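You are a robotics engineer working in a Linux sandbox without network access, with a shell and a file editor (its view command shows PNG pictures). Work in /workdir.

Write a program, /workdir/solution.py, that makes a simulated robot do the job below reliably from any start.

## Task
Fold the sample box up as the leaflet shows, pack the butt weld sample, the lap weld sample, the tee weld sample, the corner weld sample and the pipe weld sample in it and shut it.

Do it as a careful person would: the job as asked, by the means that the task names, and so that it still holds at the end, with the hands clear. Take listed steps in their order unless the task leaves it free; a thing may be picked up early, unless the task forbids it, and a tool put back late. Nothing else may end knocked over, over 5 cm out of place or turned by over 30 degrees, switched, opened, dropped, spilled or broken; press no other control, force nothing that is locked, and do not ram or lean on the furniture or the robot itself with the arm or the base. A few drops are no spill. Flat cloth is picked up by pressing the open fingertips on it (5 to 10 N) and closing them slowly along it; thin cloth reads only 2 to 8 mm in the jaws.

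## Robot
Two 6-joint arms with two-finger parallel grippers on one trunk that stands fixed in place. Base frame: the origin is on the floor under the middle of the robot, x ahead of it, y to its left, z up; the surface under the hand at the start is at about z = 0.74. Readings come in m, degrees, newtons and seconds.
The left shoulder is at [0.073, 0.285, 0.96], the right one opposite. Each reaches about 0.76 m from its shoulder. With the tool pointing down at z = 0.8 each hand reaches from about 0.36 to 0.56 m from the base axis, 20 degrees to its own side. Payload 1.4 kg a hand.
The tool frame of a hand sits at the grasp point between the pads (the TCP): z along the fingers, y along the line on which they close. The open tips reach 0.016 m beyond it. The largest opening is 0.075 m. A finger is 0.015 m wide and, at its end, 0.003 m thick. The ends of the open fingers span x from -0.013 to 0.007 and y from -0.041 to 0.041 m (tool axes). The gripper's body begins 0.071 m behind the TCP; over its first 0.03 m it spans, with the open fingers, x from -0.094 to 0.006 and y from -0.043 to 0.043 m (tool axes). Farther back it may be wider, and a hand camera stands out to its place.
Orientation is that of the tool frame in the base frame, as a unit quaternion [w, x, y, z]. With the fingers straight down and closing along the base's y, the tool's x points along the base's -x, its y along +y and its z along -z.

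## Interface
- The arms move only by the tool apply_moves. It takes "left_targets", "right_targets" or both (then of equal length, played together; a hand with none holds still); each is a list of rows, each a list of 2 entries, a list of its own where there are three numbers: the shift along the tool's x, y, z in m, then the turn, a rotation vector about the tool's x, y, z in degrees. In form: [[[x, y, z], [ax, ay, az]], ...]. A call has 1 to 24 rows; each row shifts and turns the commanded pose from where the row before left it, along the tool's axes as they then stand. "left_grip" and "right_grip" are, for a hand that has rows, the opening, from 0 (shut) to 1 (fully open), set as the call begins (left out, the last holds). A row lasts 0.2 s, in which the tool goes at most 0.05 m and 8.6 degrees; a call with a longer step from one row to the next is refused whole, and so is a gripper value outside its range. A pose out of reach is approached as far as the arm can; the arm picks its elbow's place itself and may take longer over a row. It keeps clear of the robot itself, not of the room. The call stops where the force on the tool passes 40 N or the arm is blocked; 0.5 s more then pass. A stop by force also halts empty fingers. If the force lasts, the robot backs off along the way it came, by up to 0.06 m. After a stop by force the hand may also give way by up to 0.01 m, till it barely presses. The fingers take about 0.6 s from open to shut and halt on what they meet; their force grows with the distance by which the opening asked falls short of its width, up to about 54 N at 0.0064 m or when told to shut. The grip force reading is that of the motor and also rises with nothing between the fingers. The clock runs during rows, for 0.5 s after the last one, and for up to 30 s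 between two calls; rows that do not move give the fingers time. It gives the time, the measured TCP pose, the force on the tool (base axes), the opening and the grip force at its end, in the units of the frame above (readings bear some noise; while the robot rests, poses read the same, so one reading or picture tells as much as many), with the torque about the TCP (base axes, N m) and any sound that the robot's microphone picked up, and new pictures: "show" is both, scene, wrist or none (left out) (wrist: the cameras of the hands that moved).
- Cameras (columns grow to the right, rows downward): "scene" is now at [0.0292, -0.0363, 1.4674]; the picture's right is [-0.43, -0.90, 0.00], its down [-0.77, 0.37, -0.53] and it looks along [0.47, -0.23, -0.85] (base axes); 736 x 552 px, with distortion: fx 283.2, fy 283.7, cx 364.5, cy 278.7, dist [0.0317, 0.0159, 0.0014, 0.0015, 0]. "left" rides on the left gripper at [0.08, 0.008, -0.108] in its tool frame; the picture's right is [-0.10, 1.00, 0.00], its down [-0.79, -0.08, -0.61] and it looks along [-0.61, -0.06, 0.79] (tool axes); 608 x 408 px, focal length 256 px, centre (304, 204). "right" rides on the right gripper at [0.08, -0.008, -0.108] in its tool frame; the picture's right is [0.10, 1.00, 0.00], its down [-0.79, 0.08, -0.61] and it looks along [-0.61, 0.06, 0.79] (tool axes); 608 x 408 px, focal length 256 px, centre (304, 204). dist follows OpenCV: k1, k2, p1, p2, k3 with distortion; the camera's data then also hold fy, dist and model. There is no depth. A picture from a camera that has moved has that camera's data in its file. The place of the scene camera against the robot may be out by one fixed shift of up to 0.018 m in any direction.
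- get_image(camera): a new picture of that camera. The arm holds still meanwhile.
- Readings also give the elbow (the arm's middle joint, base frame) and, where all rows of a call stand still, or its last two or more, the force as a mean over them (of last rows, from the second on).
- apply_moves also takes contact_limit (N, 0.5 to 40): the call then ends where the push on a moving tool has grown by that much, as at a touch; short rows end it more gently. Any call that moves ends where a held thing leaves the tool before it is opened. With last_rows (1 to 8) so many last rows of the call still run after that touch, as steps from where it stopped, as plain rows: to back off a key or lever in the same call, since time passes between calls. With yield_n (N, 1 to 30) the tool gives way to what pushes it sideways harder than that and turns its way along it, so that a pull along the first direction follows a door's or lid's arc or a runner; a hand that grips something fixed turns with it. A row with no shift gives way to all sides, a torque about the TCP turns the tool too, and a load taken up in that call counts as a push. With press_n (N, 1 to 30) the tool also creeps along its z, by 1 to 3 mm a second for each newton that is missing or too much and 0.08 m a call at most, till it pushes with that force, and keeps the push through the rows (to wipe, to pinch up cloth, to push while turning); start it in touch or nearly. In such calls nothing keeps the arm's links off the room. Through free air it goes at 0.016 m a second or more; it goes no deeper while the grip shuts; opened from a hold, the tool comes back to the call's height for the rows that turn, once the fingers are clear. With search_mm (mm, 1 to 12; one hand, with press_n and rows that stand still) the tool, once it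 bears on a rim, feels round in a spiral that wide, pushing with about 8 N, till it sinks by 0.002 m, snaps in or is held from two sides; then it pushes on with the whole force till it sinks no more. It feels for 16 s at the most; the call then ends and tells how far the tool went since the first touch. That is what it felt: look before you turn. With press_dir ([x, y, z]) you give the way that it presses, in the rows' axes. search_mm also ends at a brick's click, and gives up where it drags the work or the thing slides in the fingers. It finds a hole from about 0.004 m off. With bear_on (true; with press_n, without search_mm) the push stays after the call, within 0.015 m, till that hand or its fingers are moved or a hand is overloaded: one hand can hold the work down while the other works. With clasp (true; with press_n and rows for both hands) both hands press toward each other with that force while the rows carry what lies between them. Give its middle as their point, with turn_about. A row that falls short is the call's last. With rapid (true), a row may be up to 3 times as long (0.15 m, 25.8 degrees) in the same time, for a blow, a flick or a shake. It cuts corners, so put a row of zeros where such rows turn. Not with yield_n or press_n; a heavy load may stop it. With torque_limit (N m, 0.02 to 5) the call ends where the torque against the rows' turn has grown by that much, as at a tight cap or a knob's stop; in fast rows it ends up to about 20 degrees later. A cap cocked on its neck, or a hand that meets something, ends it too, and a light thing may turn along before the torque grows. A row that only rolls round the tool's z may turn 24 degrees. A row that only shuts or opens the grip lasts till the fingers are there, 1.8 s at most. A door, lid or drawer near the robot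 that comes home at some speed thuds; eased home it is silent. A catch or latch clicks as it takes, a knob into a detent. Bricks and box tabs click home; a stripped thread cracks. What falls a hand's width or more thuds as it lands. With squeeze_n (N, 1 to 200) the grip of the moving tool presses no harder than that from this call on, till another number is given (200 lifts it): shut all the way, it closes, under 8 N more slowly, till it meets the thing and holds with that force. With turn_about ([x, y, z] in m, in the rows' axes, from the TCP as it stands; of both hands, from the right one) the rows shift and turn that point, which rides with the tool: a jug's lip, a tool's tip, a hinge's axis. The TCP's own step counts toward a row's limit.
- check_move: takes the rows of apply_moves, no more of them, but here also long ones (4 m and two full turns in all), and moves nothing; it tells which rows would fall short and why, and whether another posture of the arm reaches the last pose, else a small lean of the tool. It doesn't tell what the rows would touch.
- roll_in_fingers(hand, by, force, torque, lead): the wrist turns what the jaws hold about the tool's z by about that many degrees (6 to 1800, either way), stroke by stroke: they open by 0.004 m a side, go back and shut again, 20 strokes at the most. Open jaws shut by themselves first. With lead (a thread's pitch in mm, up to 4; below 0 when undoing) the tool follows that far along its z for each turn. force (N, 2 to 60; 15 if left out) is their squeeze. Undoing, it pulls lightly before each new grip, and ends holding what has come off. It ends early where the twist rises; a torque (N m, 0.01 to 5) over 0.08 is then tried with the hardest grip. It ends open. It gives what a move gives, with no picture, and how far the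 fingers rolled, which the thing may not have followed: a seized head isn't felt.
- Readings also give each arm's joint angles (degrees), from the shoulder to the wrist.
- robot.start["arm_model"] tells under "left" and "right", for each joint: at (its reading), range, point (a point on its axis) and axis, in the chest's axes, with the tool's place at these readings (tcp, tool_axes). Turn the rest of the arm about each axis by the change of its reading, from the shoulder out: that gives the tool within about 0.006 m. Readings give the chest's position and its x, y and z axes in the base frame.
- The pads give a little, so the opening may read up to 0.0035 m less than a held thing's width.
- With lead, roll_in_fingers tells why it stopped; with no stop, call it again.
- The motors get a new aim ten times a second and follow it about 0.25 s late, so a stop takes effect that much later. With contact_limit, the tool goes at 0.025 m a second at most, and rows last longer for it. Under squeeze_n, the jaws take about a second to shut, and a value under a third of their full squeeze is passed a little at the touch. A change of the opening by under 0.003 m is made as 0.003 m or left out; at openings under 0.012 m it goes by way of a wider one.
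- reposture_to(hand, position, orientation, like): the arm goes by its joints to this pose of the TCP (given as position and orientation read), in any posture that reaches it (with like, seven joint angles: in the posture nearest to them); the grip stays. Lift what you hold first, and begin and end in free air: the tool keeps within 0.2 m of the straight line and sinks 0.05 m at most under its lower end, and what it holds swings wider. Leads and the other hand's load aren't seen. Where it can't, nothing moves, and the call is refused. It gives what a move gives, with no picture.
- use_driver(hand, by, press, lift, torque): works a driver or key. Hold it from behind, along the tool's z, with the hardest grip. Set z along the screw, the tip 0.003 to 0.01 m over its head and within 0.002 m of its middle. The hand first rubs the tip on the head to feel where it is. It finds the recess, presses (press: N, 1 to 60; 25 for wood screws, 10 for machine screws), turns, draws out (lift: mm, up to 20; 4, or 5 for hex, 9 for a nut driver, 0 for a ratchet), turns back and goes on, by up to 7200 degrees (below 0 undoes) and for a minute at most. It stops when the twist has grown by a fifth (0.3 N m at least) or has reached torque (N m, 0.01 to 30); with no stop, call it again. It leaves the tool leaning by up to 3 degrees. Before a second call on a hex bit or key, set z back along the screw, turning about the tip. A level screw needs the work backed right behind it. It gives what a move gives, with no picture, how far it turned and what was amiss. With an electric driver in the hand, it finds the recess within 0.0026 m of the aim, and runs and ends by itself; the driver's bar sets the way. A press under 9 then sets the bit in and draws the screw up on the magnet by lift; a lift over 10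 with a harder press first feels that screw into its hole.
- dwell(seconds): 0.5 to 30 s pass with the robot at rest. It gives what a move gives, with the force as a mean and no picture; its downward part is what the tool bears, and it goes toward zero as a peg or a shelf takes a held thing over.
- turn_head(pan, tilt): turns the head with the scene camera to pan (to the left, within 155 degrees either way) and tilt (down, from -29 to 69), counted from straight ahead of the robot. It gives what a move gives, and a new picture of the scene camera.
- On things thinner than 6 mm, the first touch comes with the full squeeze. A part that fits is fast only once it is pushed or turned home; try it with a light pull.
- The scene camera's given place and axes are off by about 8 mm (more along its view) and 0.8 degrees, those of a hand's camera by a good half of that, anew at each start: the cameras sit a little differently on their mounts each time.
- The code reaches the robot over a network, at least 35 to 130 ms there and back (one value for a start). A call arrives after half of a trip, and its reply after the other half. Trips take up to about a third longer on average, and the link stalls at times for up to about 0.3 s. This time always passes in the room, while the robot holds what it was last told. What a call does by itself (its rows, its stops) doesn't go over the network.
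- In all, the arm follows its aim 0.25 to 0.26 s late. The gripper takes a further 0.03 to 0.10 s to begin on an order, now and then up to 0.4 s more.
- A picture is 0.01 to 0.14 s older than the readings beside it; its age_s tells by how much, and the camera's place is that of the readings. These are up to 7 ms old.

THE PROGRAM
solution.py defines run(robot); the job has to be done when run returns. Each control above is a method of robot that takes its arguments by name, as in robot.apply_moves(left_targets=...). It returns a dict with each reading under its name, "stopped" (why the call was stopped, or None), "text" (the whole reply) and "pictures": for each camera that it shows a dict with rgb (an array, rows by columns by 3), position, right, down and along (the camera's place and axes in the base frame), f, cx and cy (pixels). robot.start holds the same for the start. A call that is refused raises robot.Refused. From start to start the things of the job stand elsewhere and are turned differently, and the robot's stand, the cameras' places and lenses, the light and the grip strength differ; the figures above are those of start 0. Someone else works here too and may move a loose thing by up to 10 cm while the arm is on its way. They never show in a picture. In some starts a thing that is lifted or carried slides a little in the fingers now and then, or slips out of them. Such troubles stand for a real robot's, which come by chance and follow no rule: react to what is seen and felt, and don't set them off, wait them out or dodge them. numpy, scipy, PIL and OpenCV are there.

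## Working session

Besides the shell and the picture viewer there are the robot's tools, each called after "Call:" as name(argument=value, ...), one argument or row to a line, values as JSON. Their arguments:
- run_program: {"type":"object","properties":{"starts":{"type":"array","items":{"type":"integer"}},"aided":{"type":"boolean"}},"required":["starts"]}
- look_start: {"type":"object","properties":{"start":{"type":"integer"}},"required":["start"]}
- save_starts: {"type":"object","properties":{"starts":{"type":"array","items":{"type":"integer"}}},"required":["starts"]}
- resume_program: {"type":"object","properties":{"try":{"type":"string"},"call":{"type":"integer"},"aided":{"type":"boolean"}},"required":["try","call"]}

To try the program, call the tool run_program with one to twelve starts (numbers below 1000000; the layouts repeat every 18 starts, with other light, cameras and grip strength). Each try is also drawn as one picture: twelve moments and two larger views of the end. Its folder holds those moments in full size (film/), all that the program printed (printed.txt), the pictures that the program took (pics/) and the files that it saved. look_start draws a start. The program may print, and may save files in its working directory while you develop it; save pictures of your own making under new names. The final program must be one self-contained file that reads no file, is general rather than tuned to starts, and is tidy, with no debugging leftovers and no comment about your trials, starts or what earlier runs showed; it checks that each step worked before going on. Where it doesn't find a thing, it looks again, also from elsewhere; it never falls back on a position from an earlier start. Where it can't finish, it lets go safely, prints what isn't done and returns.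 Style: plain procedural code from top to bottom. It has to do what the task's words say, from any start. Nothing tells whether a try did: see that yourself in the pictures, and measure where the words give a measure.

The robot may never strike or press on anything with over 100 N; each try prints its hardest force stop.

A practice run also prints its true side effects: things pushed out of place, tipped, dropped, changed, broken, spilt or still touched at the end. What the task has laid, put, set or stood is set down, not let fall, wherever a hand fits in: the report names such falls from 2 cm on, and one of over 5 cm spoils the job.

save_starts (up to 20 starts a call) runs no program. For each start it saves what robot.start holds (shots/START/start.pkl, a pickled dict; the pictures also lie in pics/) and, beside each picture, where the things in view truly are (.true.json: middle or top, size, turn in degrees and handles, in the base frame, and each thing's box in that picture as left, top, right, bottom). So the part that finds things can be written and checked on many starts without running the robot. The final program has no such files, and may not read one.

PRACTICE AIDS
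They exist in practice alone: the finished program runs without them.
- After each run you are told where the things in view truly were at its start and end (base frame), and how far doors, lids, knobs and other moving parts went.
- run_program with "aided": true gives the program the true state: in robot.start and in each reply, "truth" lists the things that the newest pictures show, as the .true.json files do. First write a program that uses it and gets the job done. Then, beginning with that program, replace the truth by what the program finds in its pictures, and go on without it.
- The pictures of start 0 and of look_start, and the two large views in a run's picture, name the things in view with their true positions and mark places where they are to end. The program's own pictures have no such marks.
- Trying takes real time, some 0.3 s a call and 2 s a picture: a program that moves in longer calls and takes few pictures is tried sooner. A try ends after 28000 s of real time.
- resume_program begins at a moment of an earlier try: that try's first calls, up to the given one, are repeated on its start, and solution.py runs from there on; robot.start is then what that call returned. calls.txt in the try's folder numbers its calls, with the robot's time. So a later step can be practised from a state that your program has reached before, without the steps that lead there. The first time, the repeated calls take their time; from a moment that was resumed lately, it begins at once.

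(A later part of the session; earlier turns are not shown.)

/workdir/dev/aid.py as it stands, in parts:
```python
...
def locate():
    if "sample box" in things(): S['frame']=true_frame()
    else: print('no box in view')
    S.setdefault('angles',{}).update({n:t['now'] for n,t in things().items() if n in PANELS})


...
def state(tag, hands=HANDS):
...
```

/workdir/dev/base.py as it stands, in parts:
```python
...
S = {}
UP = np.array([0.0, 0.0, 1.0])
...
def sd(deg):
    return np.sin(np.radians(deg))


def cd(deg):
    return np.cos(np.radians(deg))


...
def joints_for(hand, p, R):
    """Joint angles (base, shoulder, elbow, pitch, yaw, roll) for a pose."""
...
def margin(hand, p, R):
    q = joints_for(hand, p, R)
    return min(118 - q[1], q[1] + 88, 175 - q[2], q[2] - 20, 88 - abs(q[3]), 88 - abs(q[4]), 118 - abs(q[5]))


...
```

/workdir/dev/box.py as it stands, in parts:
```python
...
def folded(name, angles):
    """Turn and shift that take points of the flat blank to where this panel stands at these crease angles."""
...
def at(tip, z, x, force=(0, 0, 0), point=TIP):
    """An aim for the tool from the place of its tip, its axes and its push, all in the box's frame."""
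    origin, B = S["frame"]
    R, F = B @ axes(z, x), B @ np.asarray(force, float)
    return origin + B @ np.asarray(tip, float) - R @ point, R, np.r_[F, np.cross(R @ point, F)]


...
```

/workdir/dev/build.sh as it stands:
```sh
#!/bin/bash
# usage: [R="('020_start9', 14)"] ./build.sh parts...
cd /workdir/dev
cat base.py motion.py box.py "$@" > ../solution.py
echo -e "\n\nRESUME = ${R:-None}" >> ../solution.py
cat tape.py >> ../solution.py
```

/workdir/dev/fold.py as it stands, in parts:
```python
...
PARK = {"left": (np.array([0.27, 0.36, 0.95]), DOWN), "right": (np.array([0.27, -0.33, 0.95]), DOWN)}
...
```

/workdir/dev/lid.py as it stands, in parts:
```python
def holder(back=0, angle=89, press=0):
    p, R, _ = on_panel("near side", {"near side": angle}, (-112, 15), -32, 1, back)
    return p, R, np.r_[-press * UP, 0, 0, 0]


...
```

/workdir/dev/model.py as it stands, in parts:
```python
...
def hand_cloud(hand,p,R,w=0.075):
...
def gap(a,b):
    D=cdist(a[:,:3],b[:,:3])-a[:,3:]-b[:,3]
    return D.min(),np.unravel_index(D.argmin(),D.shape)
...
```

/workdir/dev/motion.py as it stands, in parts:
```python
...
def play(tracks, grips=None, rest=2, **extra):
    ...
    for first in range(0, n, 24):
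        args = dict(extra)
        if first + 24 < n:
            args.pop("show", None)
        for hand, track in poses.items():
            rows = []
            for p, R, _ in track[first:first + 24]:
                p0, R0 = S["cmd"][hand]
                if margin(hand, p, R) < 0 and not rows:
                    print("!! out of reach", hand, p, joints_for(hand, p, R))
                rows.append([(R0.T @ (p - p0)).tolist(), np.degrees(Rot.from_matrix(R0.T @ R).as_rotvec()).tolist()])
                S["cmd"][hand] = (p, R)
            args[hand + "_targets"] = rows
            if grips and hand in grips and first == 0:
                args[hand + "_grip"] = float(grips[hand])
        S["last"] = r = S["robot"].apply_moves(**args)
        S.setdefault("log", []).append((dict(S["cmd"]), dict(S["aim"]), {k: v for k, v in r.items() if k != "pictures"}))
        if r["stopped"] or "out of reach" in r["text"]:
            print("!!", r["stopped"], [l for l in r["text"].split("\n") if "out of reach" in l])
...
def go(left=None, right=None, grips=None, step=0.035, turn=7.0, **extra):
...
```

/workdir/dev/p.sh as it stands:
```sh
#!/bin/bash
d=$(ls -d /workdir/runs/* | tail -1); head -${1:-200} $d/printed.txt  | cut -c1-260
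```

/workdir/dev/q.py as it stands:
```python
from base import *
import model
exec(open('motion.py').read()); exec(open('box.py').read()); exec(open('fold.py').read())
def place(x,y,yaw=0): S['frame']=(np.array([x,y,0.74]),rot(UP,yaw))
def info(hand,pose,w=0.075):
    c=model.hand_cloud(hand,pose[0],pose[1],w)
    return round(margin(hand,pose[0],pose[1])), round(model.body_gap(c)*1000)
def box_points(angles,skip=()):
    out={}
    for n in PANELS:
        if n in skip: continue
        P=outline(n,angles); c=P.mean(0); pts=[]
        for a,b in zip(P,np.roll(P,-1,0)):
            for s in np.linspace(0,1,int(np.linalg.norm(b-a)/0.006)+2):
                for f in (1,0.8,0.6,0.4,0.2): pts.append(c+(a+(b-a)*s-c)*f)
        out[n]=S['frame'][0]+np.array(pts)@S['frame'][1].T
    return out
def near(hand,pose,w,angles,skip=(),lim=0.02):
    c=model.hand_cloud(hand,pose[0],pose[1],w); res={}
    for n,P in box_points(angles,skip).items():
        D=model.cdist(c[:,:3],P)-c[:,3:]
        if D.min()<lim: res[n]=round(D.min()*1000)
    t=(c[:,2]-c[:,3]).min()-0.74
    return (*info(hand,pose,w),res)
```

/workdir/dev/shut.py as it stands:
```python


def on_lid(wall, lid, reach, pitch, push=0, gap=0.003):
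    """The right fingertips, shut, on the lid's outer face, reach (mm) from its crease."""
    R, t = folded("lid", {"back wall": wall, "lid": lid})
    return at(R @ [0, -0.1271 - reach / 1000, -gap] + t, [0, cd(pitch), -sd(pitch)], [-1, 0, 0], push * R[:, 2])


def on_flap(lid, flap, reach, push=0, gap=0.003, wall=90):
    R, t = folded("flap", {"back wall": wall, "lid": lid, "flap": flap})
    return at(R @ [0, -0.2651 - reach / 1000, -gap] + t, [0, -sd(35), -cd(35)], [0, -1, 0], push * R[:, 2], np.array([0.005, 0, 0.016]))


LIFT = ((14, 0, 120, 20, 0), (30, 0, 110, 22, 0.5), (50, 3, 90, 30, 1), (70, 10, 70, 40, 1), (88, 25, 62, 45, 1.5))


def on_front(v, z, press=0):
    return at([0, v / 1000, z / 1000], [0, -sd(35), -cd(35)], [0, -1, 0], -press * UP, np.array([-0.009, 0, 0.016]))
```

```bash
cd /workdir/dev; ./p.sh 70 | sed 's/frontW=90  innerW=100//; s/top=80//'
```

```text
=========== resumed at 199
[end] #199 t=462.0 box=[360 135 742] yaw=4 tilt=0 | backW=19  Fbe=83  Fside=89    Nbe=85  Nside=90  Nwing=85  
[free] #201 t=465.8 box=[361 138 741] yaw=4 tilt=0 | backW=18  Fbe=83  Fside=89    Nbe=84  Nside=90  
!! None ['left hand out of reach, approached as far as the arm can: row 8 (row 8: joint 6 at its end (1 is at the shoulder); short by 0.006 m and 6.0 degrees)']
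[under] #202 t=468.0 box=[361 138 741] yaw=4 tilt=0 | backW=18  Fbe=83  Fside=89  flap=60    Nbe=84  Nside=90   || left hand out of reach, approached as far as the arm can: row 8 (row 8: joint 6 at its end (1 is at the should
      r tip=[ -90.7 -413.9  158.9] aim=[ -91. -414.  159.] rot=[0. 0. 0.] F=[-1.9  0.6 -1.4] w=0.0 m=26
!! out of reach left [0.2855 0.1966 0.8413] [-12.3542 -10.6504 151.3067  28.4731 -30.23   125.402 ]
!! None ['left hand out of reach, approached as far as the arm can: row 1 (row 1: joint 6 at its end (1 is at the shoulder); short by 0.008 m and 6.0 degrees)']
!! out of reach left [0.2824 0.1974 0.8396] [-12.3758 -10.6534 151.5623  28.9259 -30.0956 125.9124]
!! None ['left hand out of reach, approached as far as the arm can: row 1 (row 1: joint 6 at its end (1 is at the shoulder); short by 0.01 m and 6.0 degrees)']
[hold] #204 t=469.7 box=[361 138 741] yaw=4 tilt=0 | backW=18  Fbe=83  Fside=89  flap=60    Nbe=84  Nside=90   || left hand out of reach, approached as far as the arm can: row 1 (row 1: joint 6 at its end (1 is at the should
      l tip=[-69.6  54.   95.5] aim=[-70.  54.  95.] rot=[0. 0. 0.] F=[-0.5 -0.1  1. ] w=0.0371 m=1
[lift] #205 t=474.5 box=[361 138 741] yaw=4 tilt=0 | Fwing=87  flap=60    Nbe=84  Nside=90  Nwing=86  
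      r tip=[  14.8 -239.2   44.6] aim=[   0. -243.   39.] rot=[ 0.5 -1.9  0.2] F=[-0.7 -0.4  0. ] w=0.0 m=18
[lift] #206 t=476.5 box=[360 142 743] yaw=4 tilt=1 | Fwing=87  flap=60    Nbe=85  Nside=90  Nwing=86  
      r tip=[   9.9 -213.8   87. ] aim=[  -0. -217.   79.] rot=[ 1.8 -1.   0.1] F=[ 1.9 -0.8 -1.2] w=0.0 m=20
[lift] #207 t=478.7 box=[354 183 752] yaw=5 tilt=8 | Fwing=87  flap=60    Nbe=85  Nside=90  Nwing=86  
      r tip=[   8.6 -161.2  123.2] aim=[   0. -166.  111.] rot=[ 2.2 -1.7  0.5] F=[-0.4 -0.3 -1. ] w=0.0 m=31
[lift] #208 t=480.7 box=[343 238 754] yaw=7 tilt=10 | backW=30  Fbe=83  Fwing=87  flap=60  Nbe=85  Nside=90  Nwing=86  
      r tip=[   9.1 -103.4  131.6] aim=[   0. -109.  119.] rot=[ 2.1 -2.   0.8] F=[-1.6  0.  -0.4] w=0.0 m=44
[lift] #209 t=482.7 box=[334 295 753] yaw=8 tilt=9 | backW=30  Fbe=83  Fwing=87  flap=60  innerW=100  Nbe=85  Nside=90  Nwing=86  
      r tip=[  9.1 -50.1 125.1] aim=[  0. -56. 113.] rot=[ 1.8 -2.1  0.6] F=[-1.7 -1.3 -0.1] w=0.0 m=51
[lift] #210 t=484.0 box=[331 315 750] yaw=8 tilt=6 | backW=30  Fbe=83  Fwing=87  flap=60  Nbe=85  Nside=90  Nwing=86  
      r tip=[  8.5 -36.2 114.6] aim=[  0. -40. 104.] rot=[ 1.3 -2.   0.5] F=[-2.8 -1.8 -0.3] w=0.0 m=54
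[lift] #211 t=485.4 box=[329 328 747] yaw=9 tilt=4 | backW=31  Fbe=83  Fwing=87  flap=60  Nbe=85  Nside=90  Nwing=86
      r tip=[  9.8 -27.7 105.2] aim=[  0. -31.  96.] rot=[ 1.  -1.9  0.4] F=[-1.2 -2.   0.5] w=0.0 m=56
!! out of reach left [0.284  0.1962 0.8414] [-12.3904 -10.8856 151.4912  28.7568 -30.301  126.2819]
!! None ['left hand out of reach, approached as far as the arm can: row 1 (row 1: joint 6 at its end (1 is at the shoulder); short by 0.008 m and 6.0 degrees)']
[free] #212 t=486.3 box=[329 328 747] yaw=9 tilt=4 | backW=31  Fbe=83  Fwing=87  flap=60  Nbe=85  Nside=90  Nwing=86 || left hand out of reach, approached as far as the arm can: row 1 (row 1: joint 6 at its end (1 is at the should
!! None ['right hand out of reach, approached as far as the arm can: row 24 (row 24: the arm is stretched; short by 0.006 m and 0.0 degrees)']
[down] #213 t=491.7 box=[266 410 743] yaw=29 tilt=1 | backW=33  Fbe=84  Fwing=87  flap=60  lid=4  Nbe=85  Nwing=58 || right hand out of reach, approached as far as the arm can: row 24 (row 24: the arm is stretched; short by 0.00
      r tip=[  25.  -127.6   68.2] aim=[  25. -128.   68.] rot=[0. 0. 0.] F=[ 2.6 -6.8 -0.1] w=0.0 m=11
!! out of reach left [0.2797 0.2067 0.8495] [ -9.4858 -14.082  151.6077  32.8791 -30.727  129.4826]
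!! None ['left hand out of reach, approached as far as the arm can: row 1 (row 1: joint 6 at its end (1 is at the shoulder); short by 0.013 m and 7.0 degrees)']
[ready] #214 t=492.5 box=[265 411 741] yaw=29 tilt=0 | backW=33  Fbe=84  Fwing=87  flap=60  lid=3  Nbe=85  Nwing=57 || left hand out of reach, approached as far as the arm can: row 1 (row 1: joint 6 at its end (1 is at the should
      l tip=[ -53.9 -128.    95.8] aim=[ -54. -128.   96.] rot=[0. 0. 0.] F=[1.6 1.5 0.3] w=0.0371 m=1
!! out of reach left [0.2879 0.207  0.85  ] [-11.4099 -14.4674 151.7893  29.6171 -28.1058 123.7876]
!! None ['left hand out of reach, approached as far as the arm can: row 1 (row 1: joint 6 at its end (1 is at the shoulder); short by 0.008 m and 3.0 degrees)']
[flap] #215 t=493.4 box=[264 411 741] yaw=29 tilt=0 | backW=32  Fbe=84  Fwing=87  flap=60  lid=3  Nbe=85  Nwing=57 || left hand out of reach, approached as far as the arm can: row 1 (row 1: joint 6 at its end (1 is at the should
      l tip=[ -54.3 -128.7   96.1] aim=[ -54. -129.   96.] rot=[0. 0. 0.] F=[2.9 1.6 1.9] w=0.0371 m=1
      r tip=[  35.8 -113.4   84.9] aim=[  25. -128.   68.] rot=[ 3.3 -3.1 -0.5] F=[ 2.4 -5.9  2.5] w=0.0 m=11
!! out of reach left [0.2879 0.2062 0.8502] [-11.457  -14.4439 151.7579  29.6514 -28.269  123.9922]
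!! None ['left hand out of reach, approached as far as the arm can: row 1 (row 1: joint 6 at its end (1 is at the shoulder); short by 0.008 m and 3.0 degrees)']
[flap] #216 t=494.2 box=[264 411 741] yaw=29 tilt=0 | backW=32  Fbe=84  Fwing=87  flap=60  lid=4  Nbe=85  Nwing=57 || left hand out of reach, approached as far as the arm can: row 1 (row 1: joint 6 at its end (1 is at the should
      l tip=[ -54.2 -129.5   97.4] aim=[ -54. -129.   97.] rot=[0. 0. 0.] F=[2.5 2.2 0.9] w=0.0371 m=0
      r tip=[  35.4 -113.1   85. ] aim=[  25. -128.   68.] rot=[ 3.3 -3.1 -0.5] F=[ 2.6 -5.6  1.2] w=0.0 m=11
!! out of reach left [0.2881 0.2055 0.8513] [-11.5058 -14.9991 152.0844  29.3551 -28.3758 124.4946]
!! None ['left hand out of reach, approached as far as the arm can: row 1 (row 1: joint 6 at its end (1 is at the shoulder); short by 0.008 m and 4.0 degrees)']
[flap] #217 t=495.0 box=[264 411 741] yaw=29 tilt=0 | backW=32  Fbe=84  Fwing=87  flap=60  lid=4  Nbe=85  Nwing=57 || left hand out of reach, approached as far as the arm can: row 1 (row 1: joint 6 at its end (1 is at the should
      l tip=[ -53.7 -130.9   98.6] aim=[ -54. -131.   99.] rot=[0. 0. 0.] F=[3.  2.5 1.6] w=0.0371 m=0
      r tip=[  35.1 -112.8   84.9] aim=[  25. -128.   68.] rot=[ 3.3 -3.1 -0.5] F=[ 2.6 -5.9  3.2] w=0.0 m=11
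!! out of reach left [0.2886 0.2024 0.8523] [-12.5199 -15.0843 151.9181  28.8831 -28.1524 122.4132]
!! out of reach right [0.368  0.1958 0.8145] [49.6257 80.7943 16.3318 63.2284 19.6135 47.7997]
!! None ['left hand out of reach, approached as far as the arm can: row 1 (row 1: joint 6 at its end (1 is at the shoulder); short by 0.006 m and 2.0 degrees)']
[in] #218 t=495.8 box=[264 411 741] yaw=29 tilt=0 | backW=32  Fbe=84  Fwing=87  flap=60  lid=4  Nbe=85  Nwing=56 || left hand out of reach, approached as far as the arm can: row 1 (row 1: joint 6 at its end (1 is at the should
      l tip=[ -54.  -130.9   98.6] aim=[ -54. -131.   99.] rot=[0. 0. 0.] F=[4.1 2.5 1.7] w=0.0371 m=0
      r tip=[  34.4 -112.6   84.6] aim=[  34. -113.   85.] rot=[0. 0. 0.] F=[ 2.3 -7.3  2.6] w=0.0 m=11
!! out of reach left [0.2873 0.2025 0.85  ] [-12.6658 -14.9033 152.3528  28.3546 -28.0258 122.2442]
!! out of reach right [0.3749 0.2113 0.8292] [50.0386 79.7158 16.3256 59.5149 19.637  48.8105]
!! None ['left hand out of reach, approached as far as the arm can: row 1 (row 1: joint 6 at its end (1 is at the shoulder); short by 0.007 m and 2.0 degrees)']
[in] #219 t=496.7 box=[264 411 741] yaw=28 tilt=0 | backW=32  Fbe=84  Fwing=87  flap=60  lid=4  Nbe=85  Nwing=56 || left hand out of reach, approached as far as the arm can: row 1 (row 1: joint 6 at its end (1 is at the should
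      l tip=[ -54.7 -131.2   98.4] aim=[ -55. -131.   98.] rot=[0. 0. 0.] F=[3.1 3.2 1.5] w=0.0371 m=0
      r tip=[  36.4 -109.3   93.8] aim=[  36. -109.   94.] rot=[0. 0. 0.] F=[ 2.5 -8.6  3.9] w=0.0 m=10
!! out of reach left [0.2876 0.2076 0.8524] [-10.8513 -16.2238 153.0357  29.1454 -28.2631 127.1445]
!! None ['left hand out of reach, approached as far as the arm can: row 1 (row 1: joint 6 at its end (1 is at the shoulder); short by 0.011 m and 5.0 degrees)']
[off] #220 t=497.5 box=[264 411 741] yaw=28 tilt=0 | backW=32  Fbe=84  Fwing=87  flap=60  lid=4  Nbe=85  Nwing=56 || left hand out of reach, approached as far as the arm can: row 1 (row 1: joint 6 at its end (1 is at the should
      r tip=[  30.4 -114.    79.9] aim=[  36. -109.   94.] rot=[-1.5  1.8 -0.1] F=[ 2.2 -8.   3.8] w=0.0 m=10
!! out of reach right [0.3758 0.214  0.834 ] [50.282  79.2377 16.2542 59.2087 18.9594 49.2348]
!! None ['right hand out of reach, approached as far as the arm can: row 20 (row 20: the arm would meet the other arm; short by 0.005 m and 0.0 degrees)']
[shut] #221 t=502.1 box=[ 33 251 685] yaw=91 tilt=20 | backW=18  Fbe=83  Fwing=83  flap=53  lid=-5  Nbe=84  Nside=90  Nwing=69 || right hand out of reach, approached as far as the arm can: row 20 (row 20: the arm would meet the other arm; s
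```

```bash
cd /workdir/dev; python3 - <<'E'
s=open('motion.py').read()
s=s.replace('''                if margin(hand, p, R) < 0 and not rows:
                    print("!! out of reach", hand, p, joints_for(hand, p, R))
''','''                if margin(hand, p, R) < -3 and S["robot"].n >= len(S["robot"].old):
                    raise RuntimeError(f"out of reach {hand} {p} {joints_for(hand, p, R)}")
''')
open('motion.py','w').write(s)
s=open('shut.py').read()
i=s.index('def on_flap'); j=s.index('LIFT =')
s=s[:i]+'''def on_flap(lid, flap, reach, push=0, gap=0.002, wall=90):
    R, t = folded("flap", {"back wall": wall, "lid": lid, "flap": flap})
    corner = 0.005 if wall + lid + flap < 230 else -0.009
    return at(R @ [0, -0.2651 - reach / 1000, -gap] + t, [0, -sd(50), -cd(50)], [0, 1, 0], push * R[:, 2], np.array([corner, 0, 0.016]))


'''+s[j:]
s=s.replace("[0, -sd(35), -cd(35)], [0, -1, 0], -press * UP, np.array([-0.009, 0, 0.016]))","[0, -sd(50), -cd(50)], [0, 1, 0], -press * UP, np.array([0.005, 0, 0.016]))")
open('shut.py','w').write(s)
E
cat > t7.py <<'E'
from q import *
exec(open('lid.py').read()); exec(open('shut.py').read())
A={'far side':89,'near side':89,'far front ear':90,'far back ear':90,'near front ear':90,'near back ear':90,'front wall':90,'wall top':85,'inner wall':95,'far wing':87,'near wing':87,'back wall':90}
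for pl in ((0.36,0.135,4),(0.35,0.10,0)):
    place(*pl); print(pl)
    for l in (20,35,50,55): print(l,near('left',on_front(68,55),0.0375,dict(A,lid=l,flap=60),skip=('front wall','wall top','inner wall')))
    R=model.hand_cloud('right',*on_lid(90,65,60,55)[:2],0)
    for g in (on_front(70,110),on_front(125,85),on_flap(63,45,30),on_flap(63,105,28),on_flap(76,103,25)):
        print('  ',info('left',g,0),round(1000*model.gap(R,model.hand_cloud('left',g[0],g[1],0.0375))[0]))
E
python3 t7.py
```

```text
(0.36, 0.135, 4)
20 (31, 152, {'far front ear': 17, 'near front ear': 17})
35 (31, 152, {'flap': 16, 'far front ear': 17, 'near front ear': 17})
50 (31, 152, {'flap': 1, 'far front ear': 17, 'near front ear': 17})
55 (31, 152, {'flap': 3, 'far front ear': 17, 'near front ear': 17})
   (30, 161) 88
   (14, 151) 136
   (28, 160) 96
   (31, 155) 78
   (29, 152) 85
(0.35, 0.1, 0)
20 (35, 153, {'far front ear': 17, 'near front ear': 17})
35 (35, 153, {'flap': 16, 'far front ear': 17, 'near front ear': 17})
50 (35, 153, {'flap': 1, 'far front ear': 17, 'near front ear': 17})
55 (35, 153, {'flap': 3, 'far front ear': 17, 'near front ear': 17})
   (35, 160) 88
   (18, 155) 136
   (32, 161) 96
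   (36, 154) 78
   (34, 153) 85
```

```bash
cd /workdir/dev; cp e11.py e12.py; cat >> e12.py <<'E'
    go(left=holder(), grips={"left": 0.35}, rest=2)
    go(left=holder(0.08), show='scene'); state('free',[]); locate()
    p, R, _ = on_lid(11, 0, 165, 20)
    go(right=[(p + [0, -0.02, 0.06], R), (p, R)], left=[on_front(70, 110), on_front(71, 70)], grips={"right": 0, "left": 0.5}, rest=0)
    go(left=on_front(71, 52), step=0.006, rest=0)
    go(left=on_front(71, 55, 10)); state('hold',['left'])
    for w in LIFT + ((90, 40, 60, 48, 1.5),):
        go(right=on_lid(*w), step=0.012, show='scene'); state('lift',['right'])
    go(left=[on_front(71, 65), on_front(120, 85)], show='both'); state('free',[]); locate()
    assert abs(S['frame'][0][1]-0.14)<0.03
    go(right=on_lid(90, 63, 60, 55, 1.5), step=0.006, show='both'); state('down',['right'])
    go(left=[on_front(120, 110), on_flap(63, 45, 30)], show='both'); state('ready',['left'])
    for a in (75, 90, 105):
        go(left=on_flap(63, a, 29, 3), step=0.006, show='both'); state('flap',['left','right'])
    for l in (70, 77):
        go(left=on_flap(l, 104, 26, 3), right=on_lid(90, l, 60, 55, 4), step=0.004, show='both'); state('in',['left','right'])
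    go(left=on_front(110, 80), step=0.01, show='both'); state('off',['right'])
    go(right=on_lid(90, 90, 60, 55, 10), step=0.004, show='both'); state('shut',['right'])
    S["robot"].dwell(seconds=5)
    go(right=on_lid(90, 90, 60, 55, 0, 0.06), step=0.01, show='both'); state('free',['right'])
    S["last"] = S["robot"].dwell(seconds=10)
    go(right=PARK["right"], left=PARK["left"], show='both'); state('end',[])
E
R="('043_start9',199)" ./build.sh aid.py err9.py fold.py lid.py shut.py e12.py
```

```text
(no output)
```

Call:
resume_program(
  try="043_start9",
  call=199,
  aided=true,
)

```text
start 9: the program crashed; ended at 486 s after 12 calls; force stops 0; side effects: lab box lid is still touched; picture: runs/046_start9/film.png
truly, at the start (base frame, m): sample box middle [0.332, 0.153, 0.741], turned 178.0 degrees; butt weld sample middle [0.486, -0.196, 0.754], turned 4.0 degrees; sample box inside top [0.331, 0.151, 0.743], turned 178.0 degrees; lap weld sample middle [0.457, -0.309, 0.758], turned 74.0 degrees; tee weld sample middle [0.312, -0.214, 0.752], turned -38.0 degrees; corner weld sample middle [0.583, -0.265, 0.762], turned -3.0 degrees; pipe weld sample middle [0.293, -0.288, 0.752], turned 67.0 degrees; sample box lid flap middle [0.319, -0.134, 0.741], turned to 0.0 degrees (shut 90.0, open 0.0); sample box right back ear middle [0.209, 0.058, 0.741], turned to 0.0 degrees (shut 90.0, open 0.0); sample box back wall middle [0.327, 0.052, 0.741], turned to -0.0 degrees (shut 90.0, open 0.0); sample box right lid wing middle [0.216, -0.042, 0.741], turned to 0.0 degrees (shut 90.0, open 0.0); sample box right side middle [0.214, 0.158, 0.741], turned to -0.0 degrees (shut 90.0, open 0.0); sample box lid middle [0.323, -0.043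, 0.741], turned to 0.0 degrees (shut 90.0, open 0.0); sample box left back ear middle [0.445, 0.048, 0.741], turned to 0.0 degrees (shut 90.0, open 0.0); sample box left lid wing middle [0.43, -0.051, 0.741], turned to 0.0 degrees (shut 90.0, open 0.0); sample box right front ear middle [0.218, 0.258, 0.741], turned to -0.0 degrees (shut 90.0, open 0.0)
truly, at the end (base frame, m): sample box middle [0.353, 0.236, 0.741], turned -176.0 degrees; butt weld sample middle [0.486, -0.196, 0.754], turned 4.0 degrees; sample box inside top [0.353, 0.235, 0.743], turned -176.0 degrees; tee weld sample middle [0.31, -0.221, 0.752], turned -28.0 degrees; pipe weld sample middle [0.293, -0.288, 0.752], turned 67.0 degrees; sample box lid middle [0.363, 0.101, 0.845], turned to 15.9 degrees (shut 90.0, open 0.0); sample box wall top middle [0.348, 0.307, 0.795], turned to 80.1 degrees (shut 90.0, open 0.0); sample box lid flap middle [0.364, 0.086, 0.926], turned to 60.1 degrees (shut 90.0, open 0.0); sample box inner wall middle [0.348, 0.303, 0.77], turned to 99.0 degrees (shut 90.0, open 0.0); sample box front wall middle [0.348, 0.31, 0.768], turned to 89.6 degrees (shut 90.0, open 0.0); sample box right lid wing middle [0.273, 0.111, 0.857], turned to 85.5 degrees (shut 90.0, open 0.0); sample box left lid wing middle [0.449, 0.124, 0.857], turned to 87.1 degrees (shut 90.0, open 0.0); sample box back wall middle [0.36, 0.145, 0.762], turned to 50.2 degrees (shut 90.0, open 0.0); sample box left side middle [0.445, 0.243, 0.768], turned to 88.7 degrees (shut 90.0, open 0.0); sample box right side middle [0.262, 0.23, 0.768], turned to 89.6 degrees (shut 90.0, open 0.0); sample box right back ear middle [0.296, 0.16, 0.768], turned to 86.9 degrees (shut 90.0, open 0.0)
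truly, parts that move: sample box lid flap turns from 90 (shut) to 0 (open) degrees: 0 at the start, 0 to 60.5 on the way, 60.1 at the end; sample box right back ear turns from 90 (shut) to 0 (open) degrees: 0 at the start, 0 to 90.1 on the way, 86.9 at the end; sample box back wall turns from 90 (shut) to 0 (open) degrees: -0 at the start, -0 to 90.5 on the way, 50.2 at the end; sample box right lid wing turns from 90 (shut) to 0 (open) degrees: 0 at the start, 0 to 85.6 on the way, 85.5 at the end; sample box right side turns from 90 (shut) to 0 (open) degrees: -0 at the start, -0 to 89.9 on the way, 89.6 at the end; sample box lid turns from 90 (shut) to 0 (open) degrees: 0 at the start, -0.9 to 37.3 on the way, 15.9 at the end; sample box left back ear turns from 90 (shut) to 0 (open) degrees: 0 at the start, 0 to 83 on the way, 83 at the end; sample box left lid wing turns from 90 (shut) to 0 (open) degrees: 0 at the start, 0 to 87.1 on the way, 87.1 at the end
lt=0 | backW=19  Fbe=83  Fside=89  frontW=90  innerW=100  Nbe=85  Nside=90  Nwing=85  top=80
[free] #201 t=465.9 box=[361 138 741] yaw=4 tilt=0 | backW=18  Fbe=83  Fside=89  frontW=90  innerW=100  Nbe=84  Nside=90  top=80
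[hold] #204 t=472.2 box=[362 136 741] yaw=4 tilt=0 | Fside=89  flap=60  frontW=90  innerW=99  Nside=90  Nwing=86  top=80
      l tip=[-1.2 66.1 59. ] aim=[-0. 68. 59.] rot=[-0.6  0.8  0.3] F=[-0.7 -0.4 12.4] w=0.0371 m=29
[lift] #205 t=474.0 box=[362 136 741] yaw=3 tilt=0 | Fside=89  Fwing=87  flap=60  frontW=90  innerW=99  Nside=90  Nwing=86  top=80
      r tip=[  -2.8 -242.8   33.2] aim=[   0. -243.   39.] rot=[-1.2 -0.   0.2] F=[ 1.4 -1.3 -0.7] w=0.0 m=18
[lift] #206 t=476.0 box=[362 136 741] yaw=3 tilt=0 | Fside=89  Fwing=87  flap=60  frontW=90  innerW=99  Nside=90  Nwing=86  top=80
      r tip=[  -2.6 -216.1   77.5] aim=[  -0. -217.   79.] rot=[ 0.1 -0.   0. ] F=[ 1.  -0.9 -0.7] w=0.0 m=20
[lift] #207 t=478.4 box=[362 136 742] yaw=3 tilt=0 | backW=50  Fwing=87  flap=60  frontW=90  innerW=99  lid=4  Nside=90  Nwing=86  top=80
      r tip=[  -3.  -162.7  110.2] aim=[   0. -166.  111.] rot=[ 0.1 -0.3  0.6] F=[-0.4 -0.2 -0.7] w=0.0 m=31
[lift] #208 t=480.4 box=[362 136 742] yaw=3 tilt=0 | backW=72  Fwing=87  flap=60  frontW=90  innerW=99  lid=7  Nbe=88  Nwing=86  top=80
      r tip=[  -2.1 -106.7  116. ] aim=[   0. -109.  119.] rot=[-0.4 -0.7  0.1] F=[-1.4 -1.2 -0.7] w=0.0 m=44
[lift] #209 t=482.4 box=[362 136 743] yaw=3 tilt=1 | backW=90  Fwing=87  flap=60  frontW=90  innerW=99  lid=18  Nbe=90  Nwing=86  top=80
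      r tip=[ -0.2 -57.3 108.2] aim=[  0. -56. 113.] rot=[-1.  -0.6 -0.1] F=[-1.4 -4.1  0.9] w=0.0 m=51
[lift] #210 t=483.8 box=[362 136 742] yaw=3 tilt=1 | backW=90  Fwing=87  flap=60  frontW=90  innerW=99  lid=37  Nbe=90  Nwing=86  top=80
      r tip=[  0.3 -42.2  97.8] aim=[ -0. -39. 103.] rot=[-1.  -0.8 -0.3] F=[-2.  -3.5  0.7] w=0.0 m=54
[free] #211 t=485.8 box=[353 236 741] yaw=4 tilt=0 | backW=50  Fside=89  Fwing=87  flap=60  frontW=90  innerW=99  lid=16  Nwing=86  top=80
Traceback (most recent call last):
  File "solution.py", line 781, in run
    job(tape)
    ~~~^^^^^^
  File "solution.py", line 720, in run
    assert abs(S['frame'][0][1]-0.14)<0.03
           ^^^^^^^^^^^^^^^^^^^^^^^^^^^^^^^
AssertionError
```

```bash
cd /workdir/dev; ./p.sh 32 | sed 's/frontW=90  innerW=100//; s/top=80//'
```

```text
=========== resumed at 199
[end] #199 t=462.0 box=[360 135 742] yaw=4 tilt=0 | backW=19  Fbe=83  Fside=89    Nbe=85  Nside=90  Nwing=85  
[free] #201 t=465.9 box=[361 138 741] yaw=4 tilt=0 | backW=18  Fbe=83  Fside=89    Nbe=84  Nside=90  
[hold] #204 t=472.2 box=[362 136 741] yaw=4 tilt=0 | Fside=89  flap=60  frontW=90  innerW=99  Nside=90  Nwing=86  
      l tip=[-1.2 66.1 59. ] aim=[-0. 68. 59.] rot=[-0.6  0.8  0.3] F=[-0.7 -0.4 12.4] w=0.0371 m=29
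[lift] #205 t=474.0 box=[362 136 741] yaw=3 tilt=0 | Fside=89  Fwing=87  flap=60  frontW=90  innerW=99  Nside=90  Nwing=86  
      r tip=[  -2.8 -242.8   33.2] aim=[   0. -243.   39.] rot=[-1.2 -0.   0.2] F=[ 1.4 -1.3 -0.7] w=0.0 m=18
[lift] #206 t=476.0 box=[362 136 741] yaw=3 tilt=0 | Fside=89  Fwing=87  flap=60  frontW=90  innerW=99  Nside=90  Nwing=86  
      r tip=[  -2.6 -216.1   77.5] aim=[  -0. -217.   79.] rot=[ 0.1 -0.   0. ] F=[ 1.  -0.9 -0.7] w=0.0 m=20
[lift] #207 t=478.4 box=[362 136 742] yaw=3 tilt=0 | backW=50  Fwing=87  flap=60  frontW=90  innerW=99  lid=4  Nside=90  Nwing=86  
      r tip=[  -3.  -162.7  110.2] aim=[   0. -166.  111.] rot=[ 0.1 -0.3  0.6] F=[-0.4 -0.2 -0.7] w=0.0 m=31
[lift] #208 t=480.4 box=[362 136 742] yaw=3 tilt=0 | backW=72  Fwing=87  flap=60  frontW=90  innerW=99  lid=7  Nbe=88  Nwing=86  
      r tip=[  -2.1 -106.7  116. ] aim=[   0. -109.  119.] rot=[-0.4 -0.7  0.1] F=[-1.4 -1.2 -0.7] w=0.0 m=44
[lift] #209 t=482.4 box=[362 136 743] yaw=3 tilt=1 | backW=90  Fwing=87  flap=60  frontW=90  innerW=99  lid=18  Nbe=90  Nwing=86  
      r tip=[ -0.2 -57.3 108.2] aim=[  0. -56. 113.] rot=[-1.  -0.6 -0.1] F=[-1.4 -4.1  0.9] w=0.0 m=51
[lift] #210 t=483.8 box=[362 136 742] yaw=3 tilt=1 | backW=90  Fwing=87  flap=60  frontW=90  innerW=99  lid=37  Nbe=90  Nwing=86  
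      r tip=[  0.3 -42.2  97.8] aim=[ -0. -39. 103.] rot=[-1.  -0.8 -0.3] F=[-2.  -3.5  0.7] w=0.0 m=54
[free] #211 t=485.8 box=[353 236 741] yaw=4 tilt=0 | backW=50  Fside=89  Fwing=87  flap=60  frontW=90  innerW=99  lid=16  Nwing=86  
Traceback (most recent call last):
  File "solution.py", line 781, in run
    job(tape)
    ~~~^^^^^^
  File "solution.py", line 720, in run
    assert abs(S['frame'][0][1]-0.14)<0.03
           ^^^^^^^^^^^^^^^^^^^^^^^^^^^^^^^
AssertionError
```

```bash
cd /workdir/dev; python3 - <<'E'
s=open('shut.py').read()
i=s.index('def on_flap'); j=s.index('LIFT =')
s=s[:i]+'''TUCK = [0.25, -sd(60), -cd(60)], [-1, 0, 0]


def on_flap(lid, flap, reach, push=0, gap=0.004, wall=90):
    R, t = folded("flap", {"back wall": wall, "lid": lid, "flap": flap})
    return at(R @ [0, -0.2651 - reach / 1000, -gap] + t, *TUCK, push * R[:, 2])


'''+s[j:]
s=s.replace("[0, -sd(50), -cd(50)], [0, 1, 0], -press * UP, np.array([0.005, 0, 0.016]))","*TUCK, -press * UP)")
open('shut.py','w').write(s)
E
cat > t7.py <<'E'
from q import *
exec(open('lid.py').read()); exec(open('shut.py').read())
A={'far side':89,'near side':89,'far front ear':90,'far back ear':90,'near front ear':90,'near back ear':90,'front wall':90,'wall top':85,'inner wall':95,'far wing':87,'near wing':87,'back wall':90}
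for pl in ((0.36,0.135,4),(0.35,0.10,0)):
    place(*pl); print(pl)
    for l in (35,50,55,60,63): print(l,near('left',on_front(67,57),0.0,dict(A,lid=l,flap=60),skip=('front wall','wall top','inner wall')))
    R=model.hand_cloud('right',*on_lid(90,65,60,55)[:2],0)
    for g in (on_front(70,110),on_front(120,70),on_front(120,110),on_flap(63,45,30),on_flap(63,105,28),on_flap(76,103,25)):
        print('  ',info('left',g,0),round(1000*model.gap(R,model.hand_cloud('left',g[0],g[1],0.0375))[0]))
E
python3 t7.py
```

```text
(0.36, 0.135, 4)
35 (28, 70, {})
50 (28, 70, {})
55 (28, 70, {})
60 (28, 70, {'flap': 17})
63 (28, 70, {'flap': 10})
   (28, 75) 88
   (27, 66) 127
   (27, 72) 134
   (27, 76) 97
   (28, 71) 71
   (28, 70) 73
(0.35, 0.1, 0)
35 (29, 70, {})
50 (29, 70, {})
55 (29, 70, {})
60 (29, 70, {'flap': 17})
63 (29, 70, {'flap': 10})
   (28, 76) 88
   (27, 70) 127
   (27, 76) 134
   (28, 77) 97
   (29, 71) 71
   (29, 70) 73
```

```bash
cd /workdir/dev; cp e11.py e12.py; cat >> e12.py <<'E'
    go(left=holder(), grips={"left": 0.35}, rest=2)
    go(left=holder(0.08), show='scene'); state('free',[]); locate()
    p, R, _ = on_lid(11, 0, 165, 20)
    go(right=[(p + [0, -0.02, 0.06], R), (p, R)], left=[on_front(70, 110), on_front(68, 72)], grips={"right": 0, "left": 0}, rest=0)
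    go(left=on_front(68, 54), step=0.006, rest=0)
    go(left=on_front(68, 57, 8)); state('hold',['left'])
    go(right=[on_lid(*w) for w in LIFT], step=0.012, show='scene'); state('lift',['right'])
    for w in ((90, 40, 60, 48, 2), (90, 52, 60, 50, 2), (90, 63, 60, 55, 2)):
        go(right=on_lid(*w), step=0.006, show='scene'); state('lift',['right'])
    go(left=[on_front(70, 62), on_front(120, 70)], show='both'); state('free',[]); locate()
    assert abs(S['frame'][0][1]-0.14)<0.03
    go(left=[on_front(120, 110), on_flap(63, 45, 30)], show='both'); state('ready',['left'])
    for a in (75, 90, 105):
        go(left=on_flap(63, a, 29, 3), step=0.006, show='both'); state('flap',['left','right'])
    for l in (70, 77):
        go(left=on_flap(l, 104, 26, 3), right=on_lid(90, l, 60, 55, 4), step=0.004, show='both'); state('in',['left','right'])
    go(left=on_front(110, 80), step=0.01, show='both'); state('off',['right'])
    go(right=on_lid(90, 90, 60, 55, 10), step=0.004, show='both'); state('shut',['right'])
    S["robot"].dwell(seconds=5)
    go(right=on_lid(90, 90, 60, 55, 0, 0.06), step=0.01, show='both'); state('free',['right'])
    S["last"] = S["robot"].dwell(seconds=10)
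    go(right=PARK["right"], left=PARK["left"], show='both'); state('end',[])
E
R="('043_start9',199)" ./build.sh aid.py err9.py fold.py lid.py shut.py e12.py
```

```text
(no output)
```

Call:
resume_program(
  try="043_start9",
  call=199,
  aided=true,
)

```text
start 9: the program ran to its end; ended at 522 s after 23 calls; force stops 0; side effects: none; picture: runs/047_start9/film.png
truly, at the start (base frame, m): sample box middle [0.332, 0.153, 0.741], turned 178.0 degrees; butt weld sample middle [0.486, -0.196, 0.754], turned 4.0 degrees; sample box inside top [0.331, 0.151, 0.743], turned 178.0 degrees; lap weld sample middle [0.457, -0.309, 0.758], turned 74.0 degrees; tee weld sample middle [0.312, -0.214, 0.752], turned -38.0 degrees; corner weld sample middle [0.583, -0.265, 0.762], turned -3.0 degrees; pipe weld sample middle [0.293, -0.288, 0.752], turned 67.0 degrees; sample box lid flap middle [0.319, -0.134, 0.741], turned to 0.0 degrees (shut 90.0, open 0.0); sample box right back ear middle [0.209, 0.058, 0.741], turned to 0.0 degrees (shut 90.0, open 0.0); sample box back wall middle [0.327, 0.052, 0.741], turned to -0.0 degrees (shut 90.0, open 0.0); sample box right lid wing middle [0.216, -0.042, 0.741], turned to 0.0 degrees (shut 90.0, open 0.0); sample box right side middle [0.214, 0.158, 0.741], turned to -0.0 degrees (shut 90.0, open 0.0); sample box lid middle [0.323, -0.043, 0.741], turned to 0.0 degrees (shut 90.0, open 0.0); sample box left back ear middle [0.445, 0.048, 0.741], turned to 0.0 degrees (shut 90.0, open 0.0); sample box left lid wing middle [0.43, -0.051, 0.741], turned to 0.0 degrees (shut 90.0, open 0.0); sample box right front ear middle [0.218, 0.258, 0.741], turned to -0.0 degrees (shut 90.0, open 0.0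)
truly, at the end (base frame, m): sample box middle [0.358, 0.157, 0.741], turned -177.0 degrees; butt weld sample middle [0.486, -0.196, 0.754], turned 4.0 degrees; sample box inside top [0.358, 0.155, 0.743], turned -177.0 degrees; lap weld sample middle [0.457, -0.309, 0.758], turned 74.0 degrees; tee weld sample middle [0.31, -0.221, 0.752], turned -28.0 degrees; corner weld sample middle [0.583, -0.265, 0.762], turned -3.0 degrees; pipe weld sample middle [0.293, -0.288, 0.752], turned 67.0 degrees; sample box wall top middle [0.355, 0.228, 0.795], turned to 79.9 degrees (shut 90.0, open 0.0); sample box front wall middle [0.355, 0.231, 0.768], turned to 89.6 degrees (shut 90.0, open 0.0); sample box inner wall middle [0.355, 0.224, 0.77], turned to 99.2 degrees (shut 90.0, open 0.0); sample box right side middle [0.267, 0.153, 0.768], turned to 89.5 degrees (shut 90.0, open 0.0); sample box lid flap middle [0.361, 0.097, 0.929], turned to 45.7 degrees (shut 90.0, open 0.0); sample box right lid wing middle [0.273, 0.08, 0.849], turned to 85.6 degrees (shut 90.0, open 0.0); stop pin middle [0.45, 0.534, 0.774], turned -90.0 degrees; locking pin middle [0.488, 0.225, 0.769], turned 0.0 degrees; sample box left side middle [0.45, 0.161, 0.768], turned to 89.1 degrees (shut 90.0, open 0.0)
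truly, parts that move: sample box lid flap turns from 90 (shut) to 0 (open) degrees: 0 at the start, 0 to 88 on the way, 45.7 at the end; sample box right back ear turns from 90 (shut) to 0 (open) degrees: 0 at the start, 0 to 90.1 on the way, 89.3 at the end; sample box back wall turns from 90 (shut) to 0 (open) degrees: -0 at the start, -0 to 90.5 on the way, 78.5 at the end; sample box right lid wing turns from 90 (shut) to 0 (open) degrees: 0 at the start, 0 to 88 on the way, 85.6 at the end; sample box right side turns from 90 (shut) to 0 (open) degrees: -0 at the start, -0 to 89.9 on the way, 89.5 at the end; sample box lid turns from 90 (shut) to 0 (open) degrees: 0 at the start, -0.9 to 86.4 on the way, 56.6 at the end; sample box left back ear turns from 90 (shut) to 0 (open) degrees: 0 at the start, 0 to 90.1 on the way, 89.3 at the end; sample box left lid wing turns from 90 (shut) to 0 (open) degrees: 0 at the start, 0 to 87.1 on the way, 87.1 at the end
5 box=[360 138 741] yaw=4 tilt=0 | backW=90  Fbe=90  flap=72  frontW=90  innerW=99  lid=66  Nbe=90  Nwing=88  top=80
      l tip=[-4.7 68.1 95. ] aim=[ 0. 72. 99.] rot=[-0.1  1.5 -0.2] F=[-1.3  2.   1.4] w=0.0 m=28
      r tip=[ -1.7 -24.4  78. ] aim=[ -0. -22.  85.] rot=[-1.4 -0.4 -0.3] F=[-0.7 -1.   1. ] w=0.0 m=58
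[flap] #213 t=490.9 box=[360 138 741] yaw=4 tilt=0 | backW=89  Fbe=90  flap=85  frontW=90  innerW=99  lid=67  Nbe=90  Nwing=88  top=80
      l tip=[-4.4 63.4 90.9] aim=[-0. 67. 94.] rot=[-0.5  1.5 -0. ] F=[-0.4  2.5  1.8] w=0.0 m=28
      r tip=[ -1.5 -24.5  77.8] aim=[ -0. -22.  85.] rot=[-1.5 -0.3 -0.3] F=[-1.2 -2.2  1.9] w=0.0 m=58
[flap] #214 t=492.3 box=[361 136 741] yaw=4 tilt=0 | backW=87  Fbe=89  flap=88  frontW=90  innerW=99  lid=72  Nbe=89  Nwing=88  top=80
      l tip=[-3.7 56.7 88.8] aim=[ 0. 60. 90.] rot=[-0.8  1.5  0.1] F=[-1.   3.5  1.1] w=0.0 m=28
      r tip=[ -1.7 -24.8  77.6] aim=[ -0. -22.  85.] rot=[-1.5 -0.5 -0.3] F=[-1.8 -2.7  1.5] w=0.0 m=58
[in] #215 t=494.1 box=[361 134 741] yaw=4 tilt=0 | backW=86  flap=84  frontW=90  innerW=99  lid=76  Nbe=89  Nfe=90  Nside=90  Nwing=88  top=80
      l tip=[-3.7 58.2 81.2] aim=[-0. 64. 76.] rot=[-2.2  1.1 -0.2] F=[-0.7  1.5  3.3] w=0.0 m=28
      r tip=[ -2.  -24.2  74.3] aim=[  0. -19.  79.] rot=[-1.8 -0.3 -0.4] F=[-2.4 -4.3  6.3] w=0.0 m=59
[in] #216 t=496.1 box=[361 134 741] yaw=4 tilt=0 | backW=86  flap=84  frontW=90  innerW=99  lid=76  Nbe=89  Nfe=90  Nside=90  Nwing=88  top=80
      l tip=[-3.6 57.8 79.9] aim=[-0. 65. 59.] rot=[-6.2  0.9 -0.1] F=[-2.4  6.3  8.4] w=0.0 m=28
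      r tip=[ -1.8 -24.2  73.8] aim=[ -0. -17.  72.] rot=[-2.1  0.  -0.3] F=[-3.8 -8.8  9.7] w=0.0 m=60
[off] #217 t=498.2 box=[361 134 741] yaw=4 tilt=0 | backW=90  flap=56  frontW=90  innerW=99  lid=83  Nfe=90  Nside=90  Nwing=88
      r tip=[ -0.9 -17.6  63.2] aim=[ -0. -17.  72.] rot=[-1.4 -0.4 -0.1] F=[-0.9 -1.4  3.8] w=0.0 m=60
[shut] #218 t=500.0 box=[361 134 741] yaw=4 tilt=0 | backW=90  Fside=89  flap=32  frontW=90  lid=86  Nfe=90  Nside=90  Nwing=88
      r tip=[ -1.8 -18.6  57.5] aim=[  0. -14.  59.] rot=[-1.5 -0.7  0.2] F=[ 0.1 -2.3 13.9] w=0.0 m=60
[free] #220 t=508.0 box=[361 156 741] yaw=3 tilt=0 | backW=79  flap=46  frontW=90  innerW=99  lid=57  Nside=90  Nwing=87  top=80
      r tip=[ -0.6 -14.4 106.2] aim=[  0. -14. 116.] rot=[-1.3 -0.8  0. ] F=[ 0.4 -0.4 -1.7] w=0.0 m=52
[end] #222 t=522.4 box=[358 157 741] yaw=3 tilt=0 | Fside=89  flap=46  frontW=90  innerW=99  Nside=90  Nwing=86  top=80
```

```bash
cd /workdir/dev; ./p.sh 20 | sed 's/frontW=90  innerW=[0-9]*//; s/top=80//'; python3 tp.py 047_start9 211l 214l 216l 217l
```

```text
=========== resumed at 199
[end] #199 t=462.0 box=[360 135 742] yaw=4 tilt=0 | backW=19  Fbe=83  Fside=89    Nbe=85  Nside=90  Nwing=85  
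[free] #201 t=466.0 box=[361 138 741] yaw=4 tilt=0 | backW=18  Fbe=83  Fside=89    Nbe=84  Nside=90  
[hold] #204 t=472.9 box=[361 137 741] yaw=4 tilt=0 | Fside=89  flap=60    Nside=90  Nwing=86  
      l tip=[-2.8 63.9 55.2] aim=[-0. 68. 57.] rot=[-0.6  1.   0.1] F=[ 0.6 -0.9  9.7] w=0.0 m=28
[lift] #206 t=479.5 box=[361 137 743] yaw=4 tilt=1 | backW=90  Fwing=87  flap=60    lid=17  Nbe=90  Nwing=86  
      r tip=[ -0.6 -58.3 108.7] aim=[  0. -56. 113.] rot=[-1.  -0.4 -0.2] F=[-1.1 -4.2  1.8] w=0.0 m=51
[lift] #207 t=481.3 box=[361 137 742] yaw=4 tilt=1 | backW=90  Fwing=87  flap=60    lid=39  Nbe=90  Nwing=86  
      r tip=[ -1.1 -41.3  96.7] aim=[ -0. -39. 103.] rot=[-1.3 -0.4 -0.1] F=[-2.8 -4.2  1. ] w=0.0 m=54
[lift] #208 t=482.9 box=[361 137 741] yaw=4 tilt=0 | backW=90  Fwing=87  flap=60    lid=52  Nbe=90  Nwing=88  
      r tip=[ -1.2 -33.4  87.1] aim=[ -0. -29.  95.] rot=[-1.2 -0.2  0.1] F=[-2.1 -3.8  1.2] w=0.0 m=57
[lift] #209 t=484.3 box=[361 137 741] yaw=4 tilt=0 | backW=90  Fbe=90  flap=60    lid=64  Nbe=90  Nwing=88  
      r tip=[ -0.9 -26.   78.5] aim=[ -0. -22.  85.] rot=[-1.2 -0.3 -0.1] F=[-2.  -3.3  1.7] w=0.0 m=58
[free] #210 t=486.1 box=[361 138 741] yaw=4 tilt=0 | backW=90  Fbe=90  flap=60    lid=64  Nbe=90  Nwing=88  
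[ready] #211 t=487.9 box=[360 139 741] yaw=4 tilt=0 | backW=90  Fbe=90  flap=60    lid=64  Nbe=90  Nwing=88  
      l tip=[ -0.2  77.  111. ] aim=[ -0.  79. 113.] rot=[-0.1  0.3 -0.1] F=[ 1.   0.8 -0.1] w=0.0 m=27
[flap] #212 t=489.5 box=[360 138 741] yaw=4 tilt=0 | backW=90  Fbe=90  flap=72    lid=66  Nbe=90  Nwing=88  
      l tip=[-4.7 68.1 95. ] aim=[ 0. 72. 99.] rot=[-0.1  1.5 -0.2] F=[-1.3  2.   1.4] w=0.0 m=28
      r tip=[ -1.7 -24.4  78. ] aim=[ -0. -22.  85.] rot=[-1.4 -0.4 -0.3] F=[-0.7 -1.   1. ] w=0.0 m=58
[flap] #213 t=490.9 box=[360 138 741] yaw=4 tilt=0 | backW=89  Fbe=90  flap=85    lid=67  Nbe=90  Nwing=88  
```

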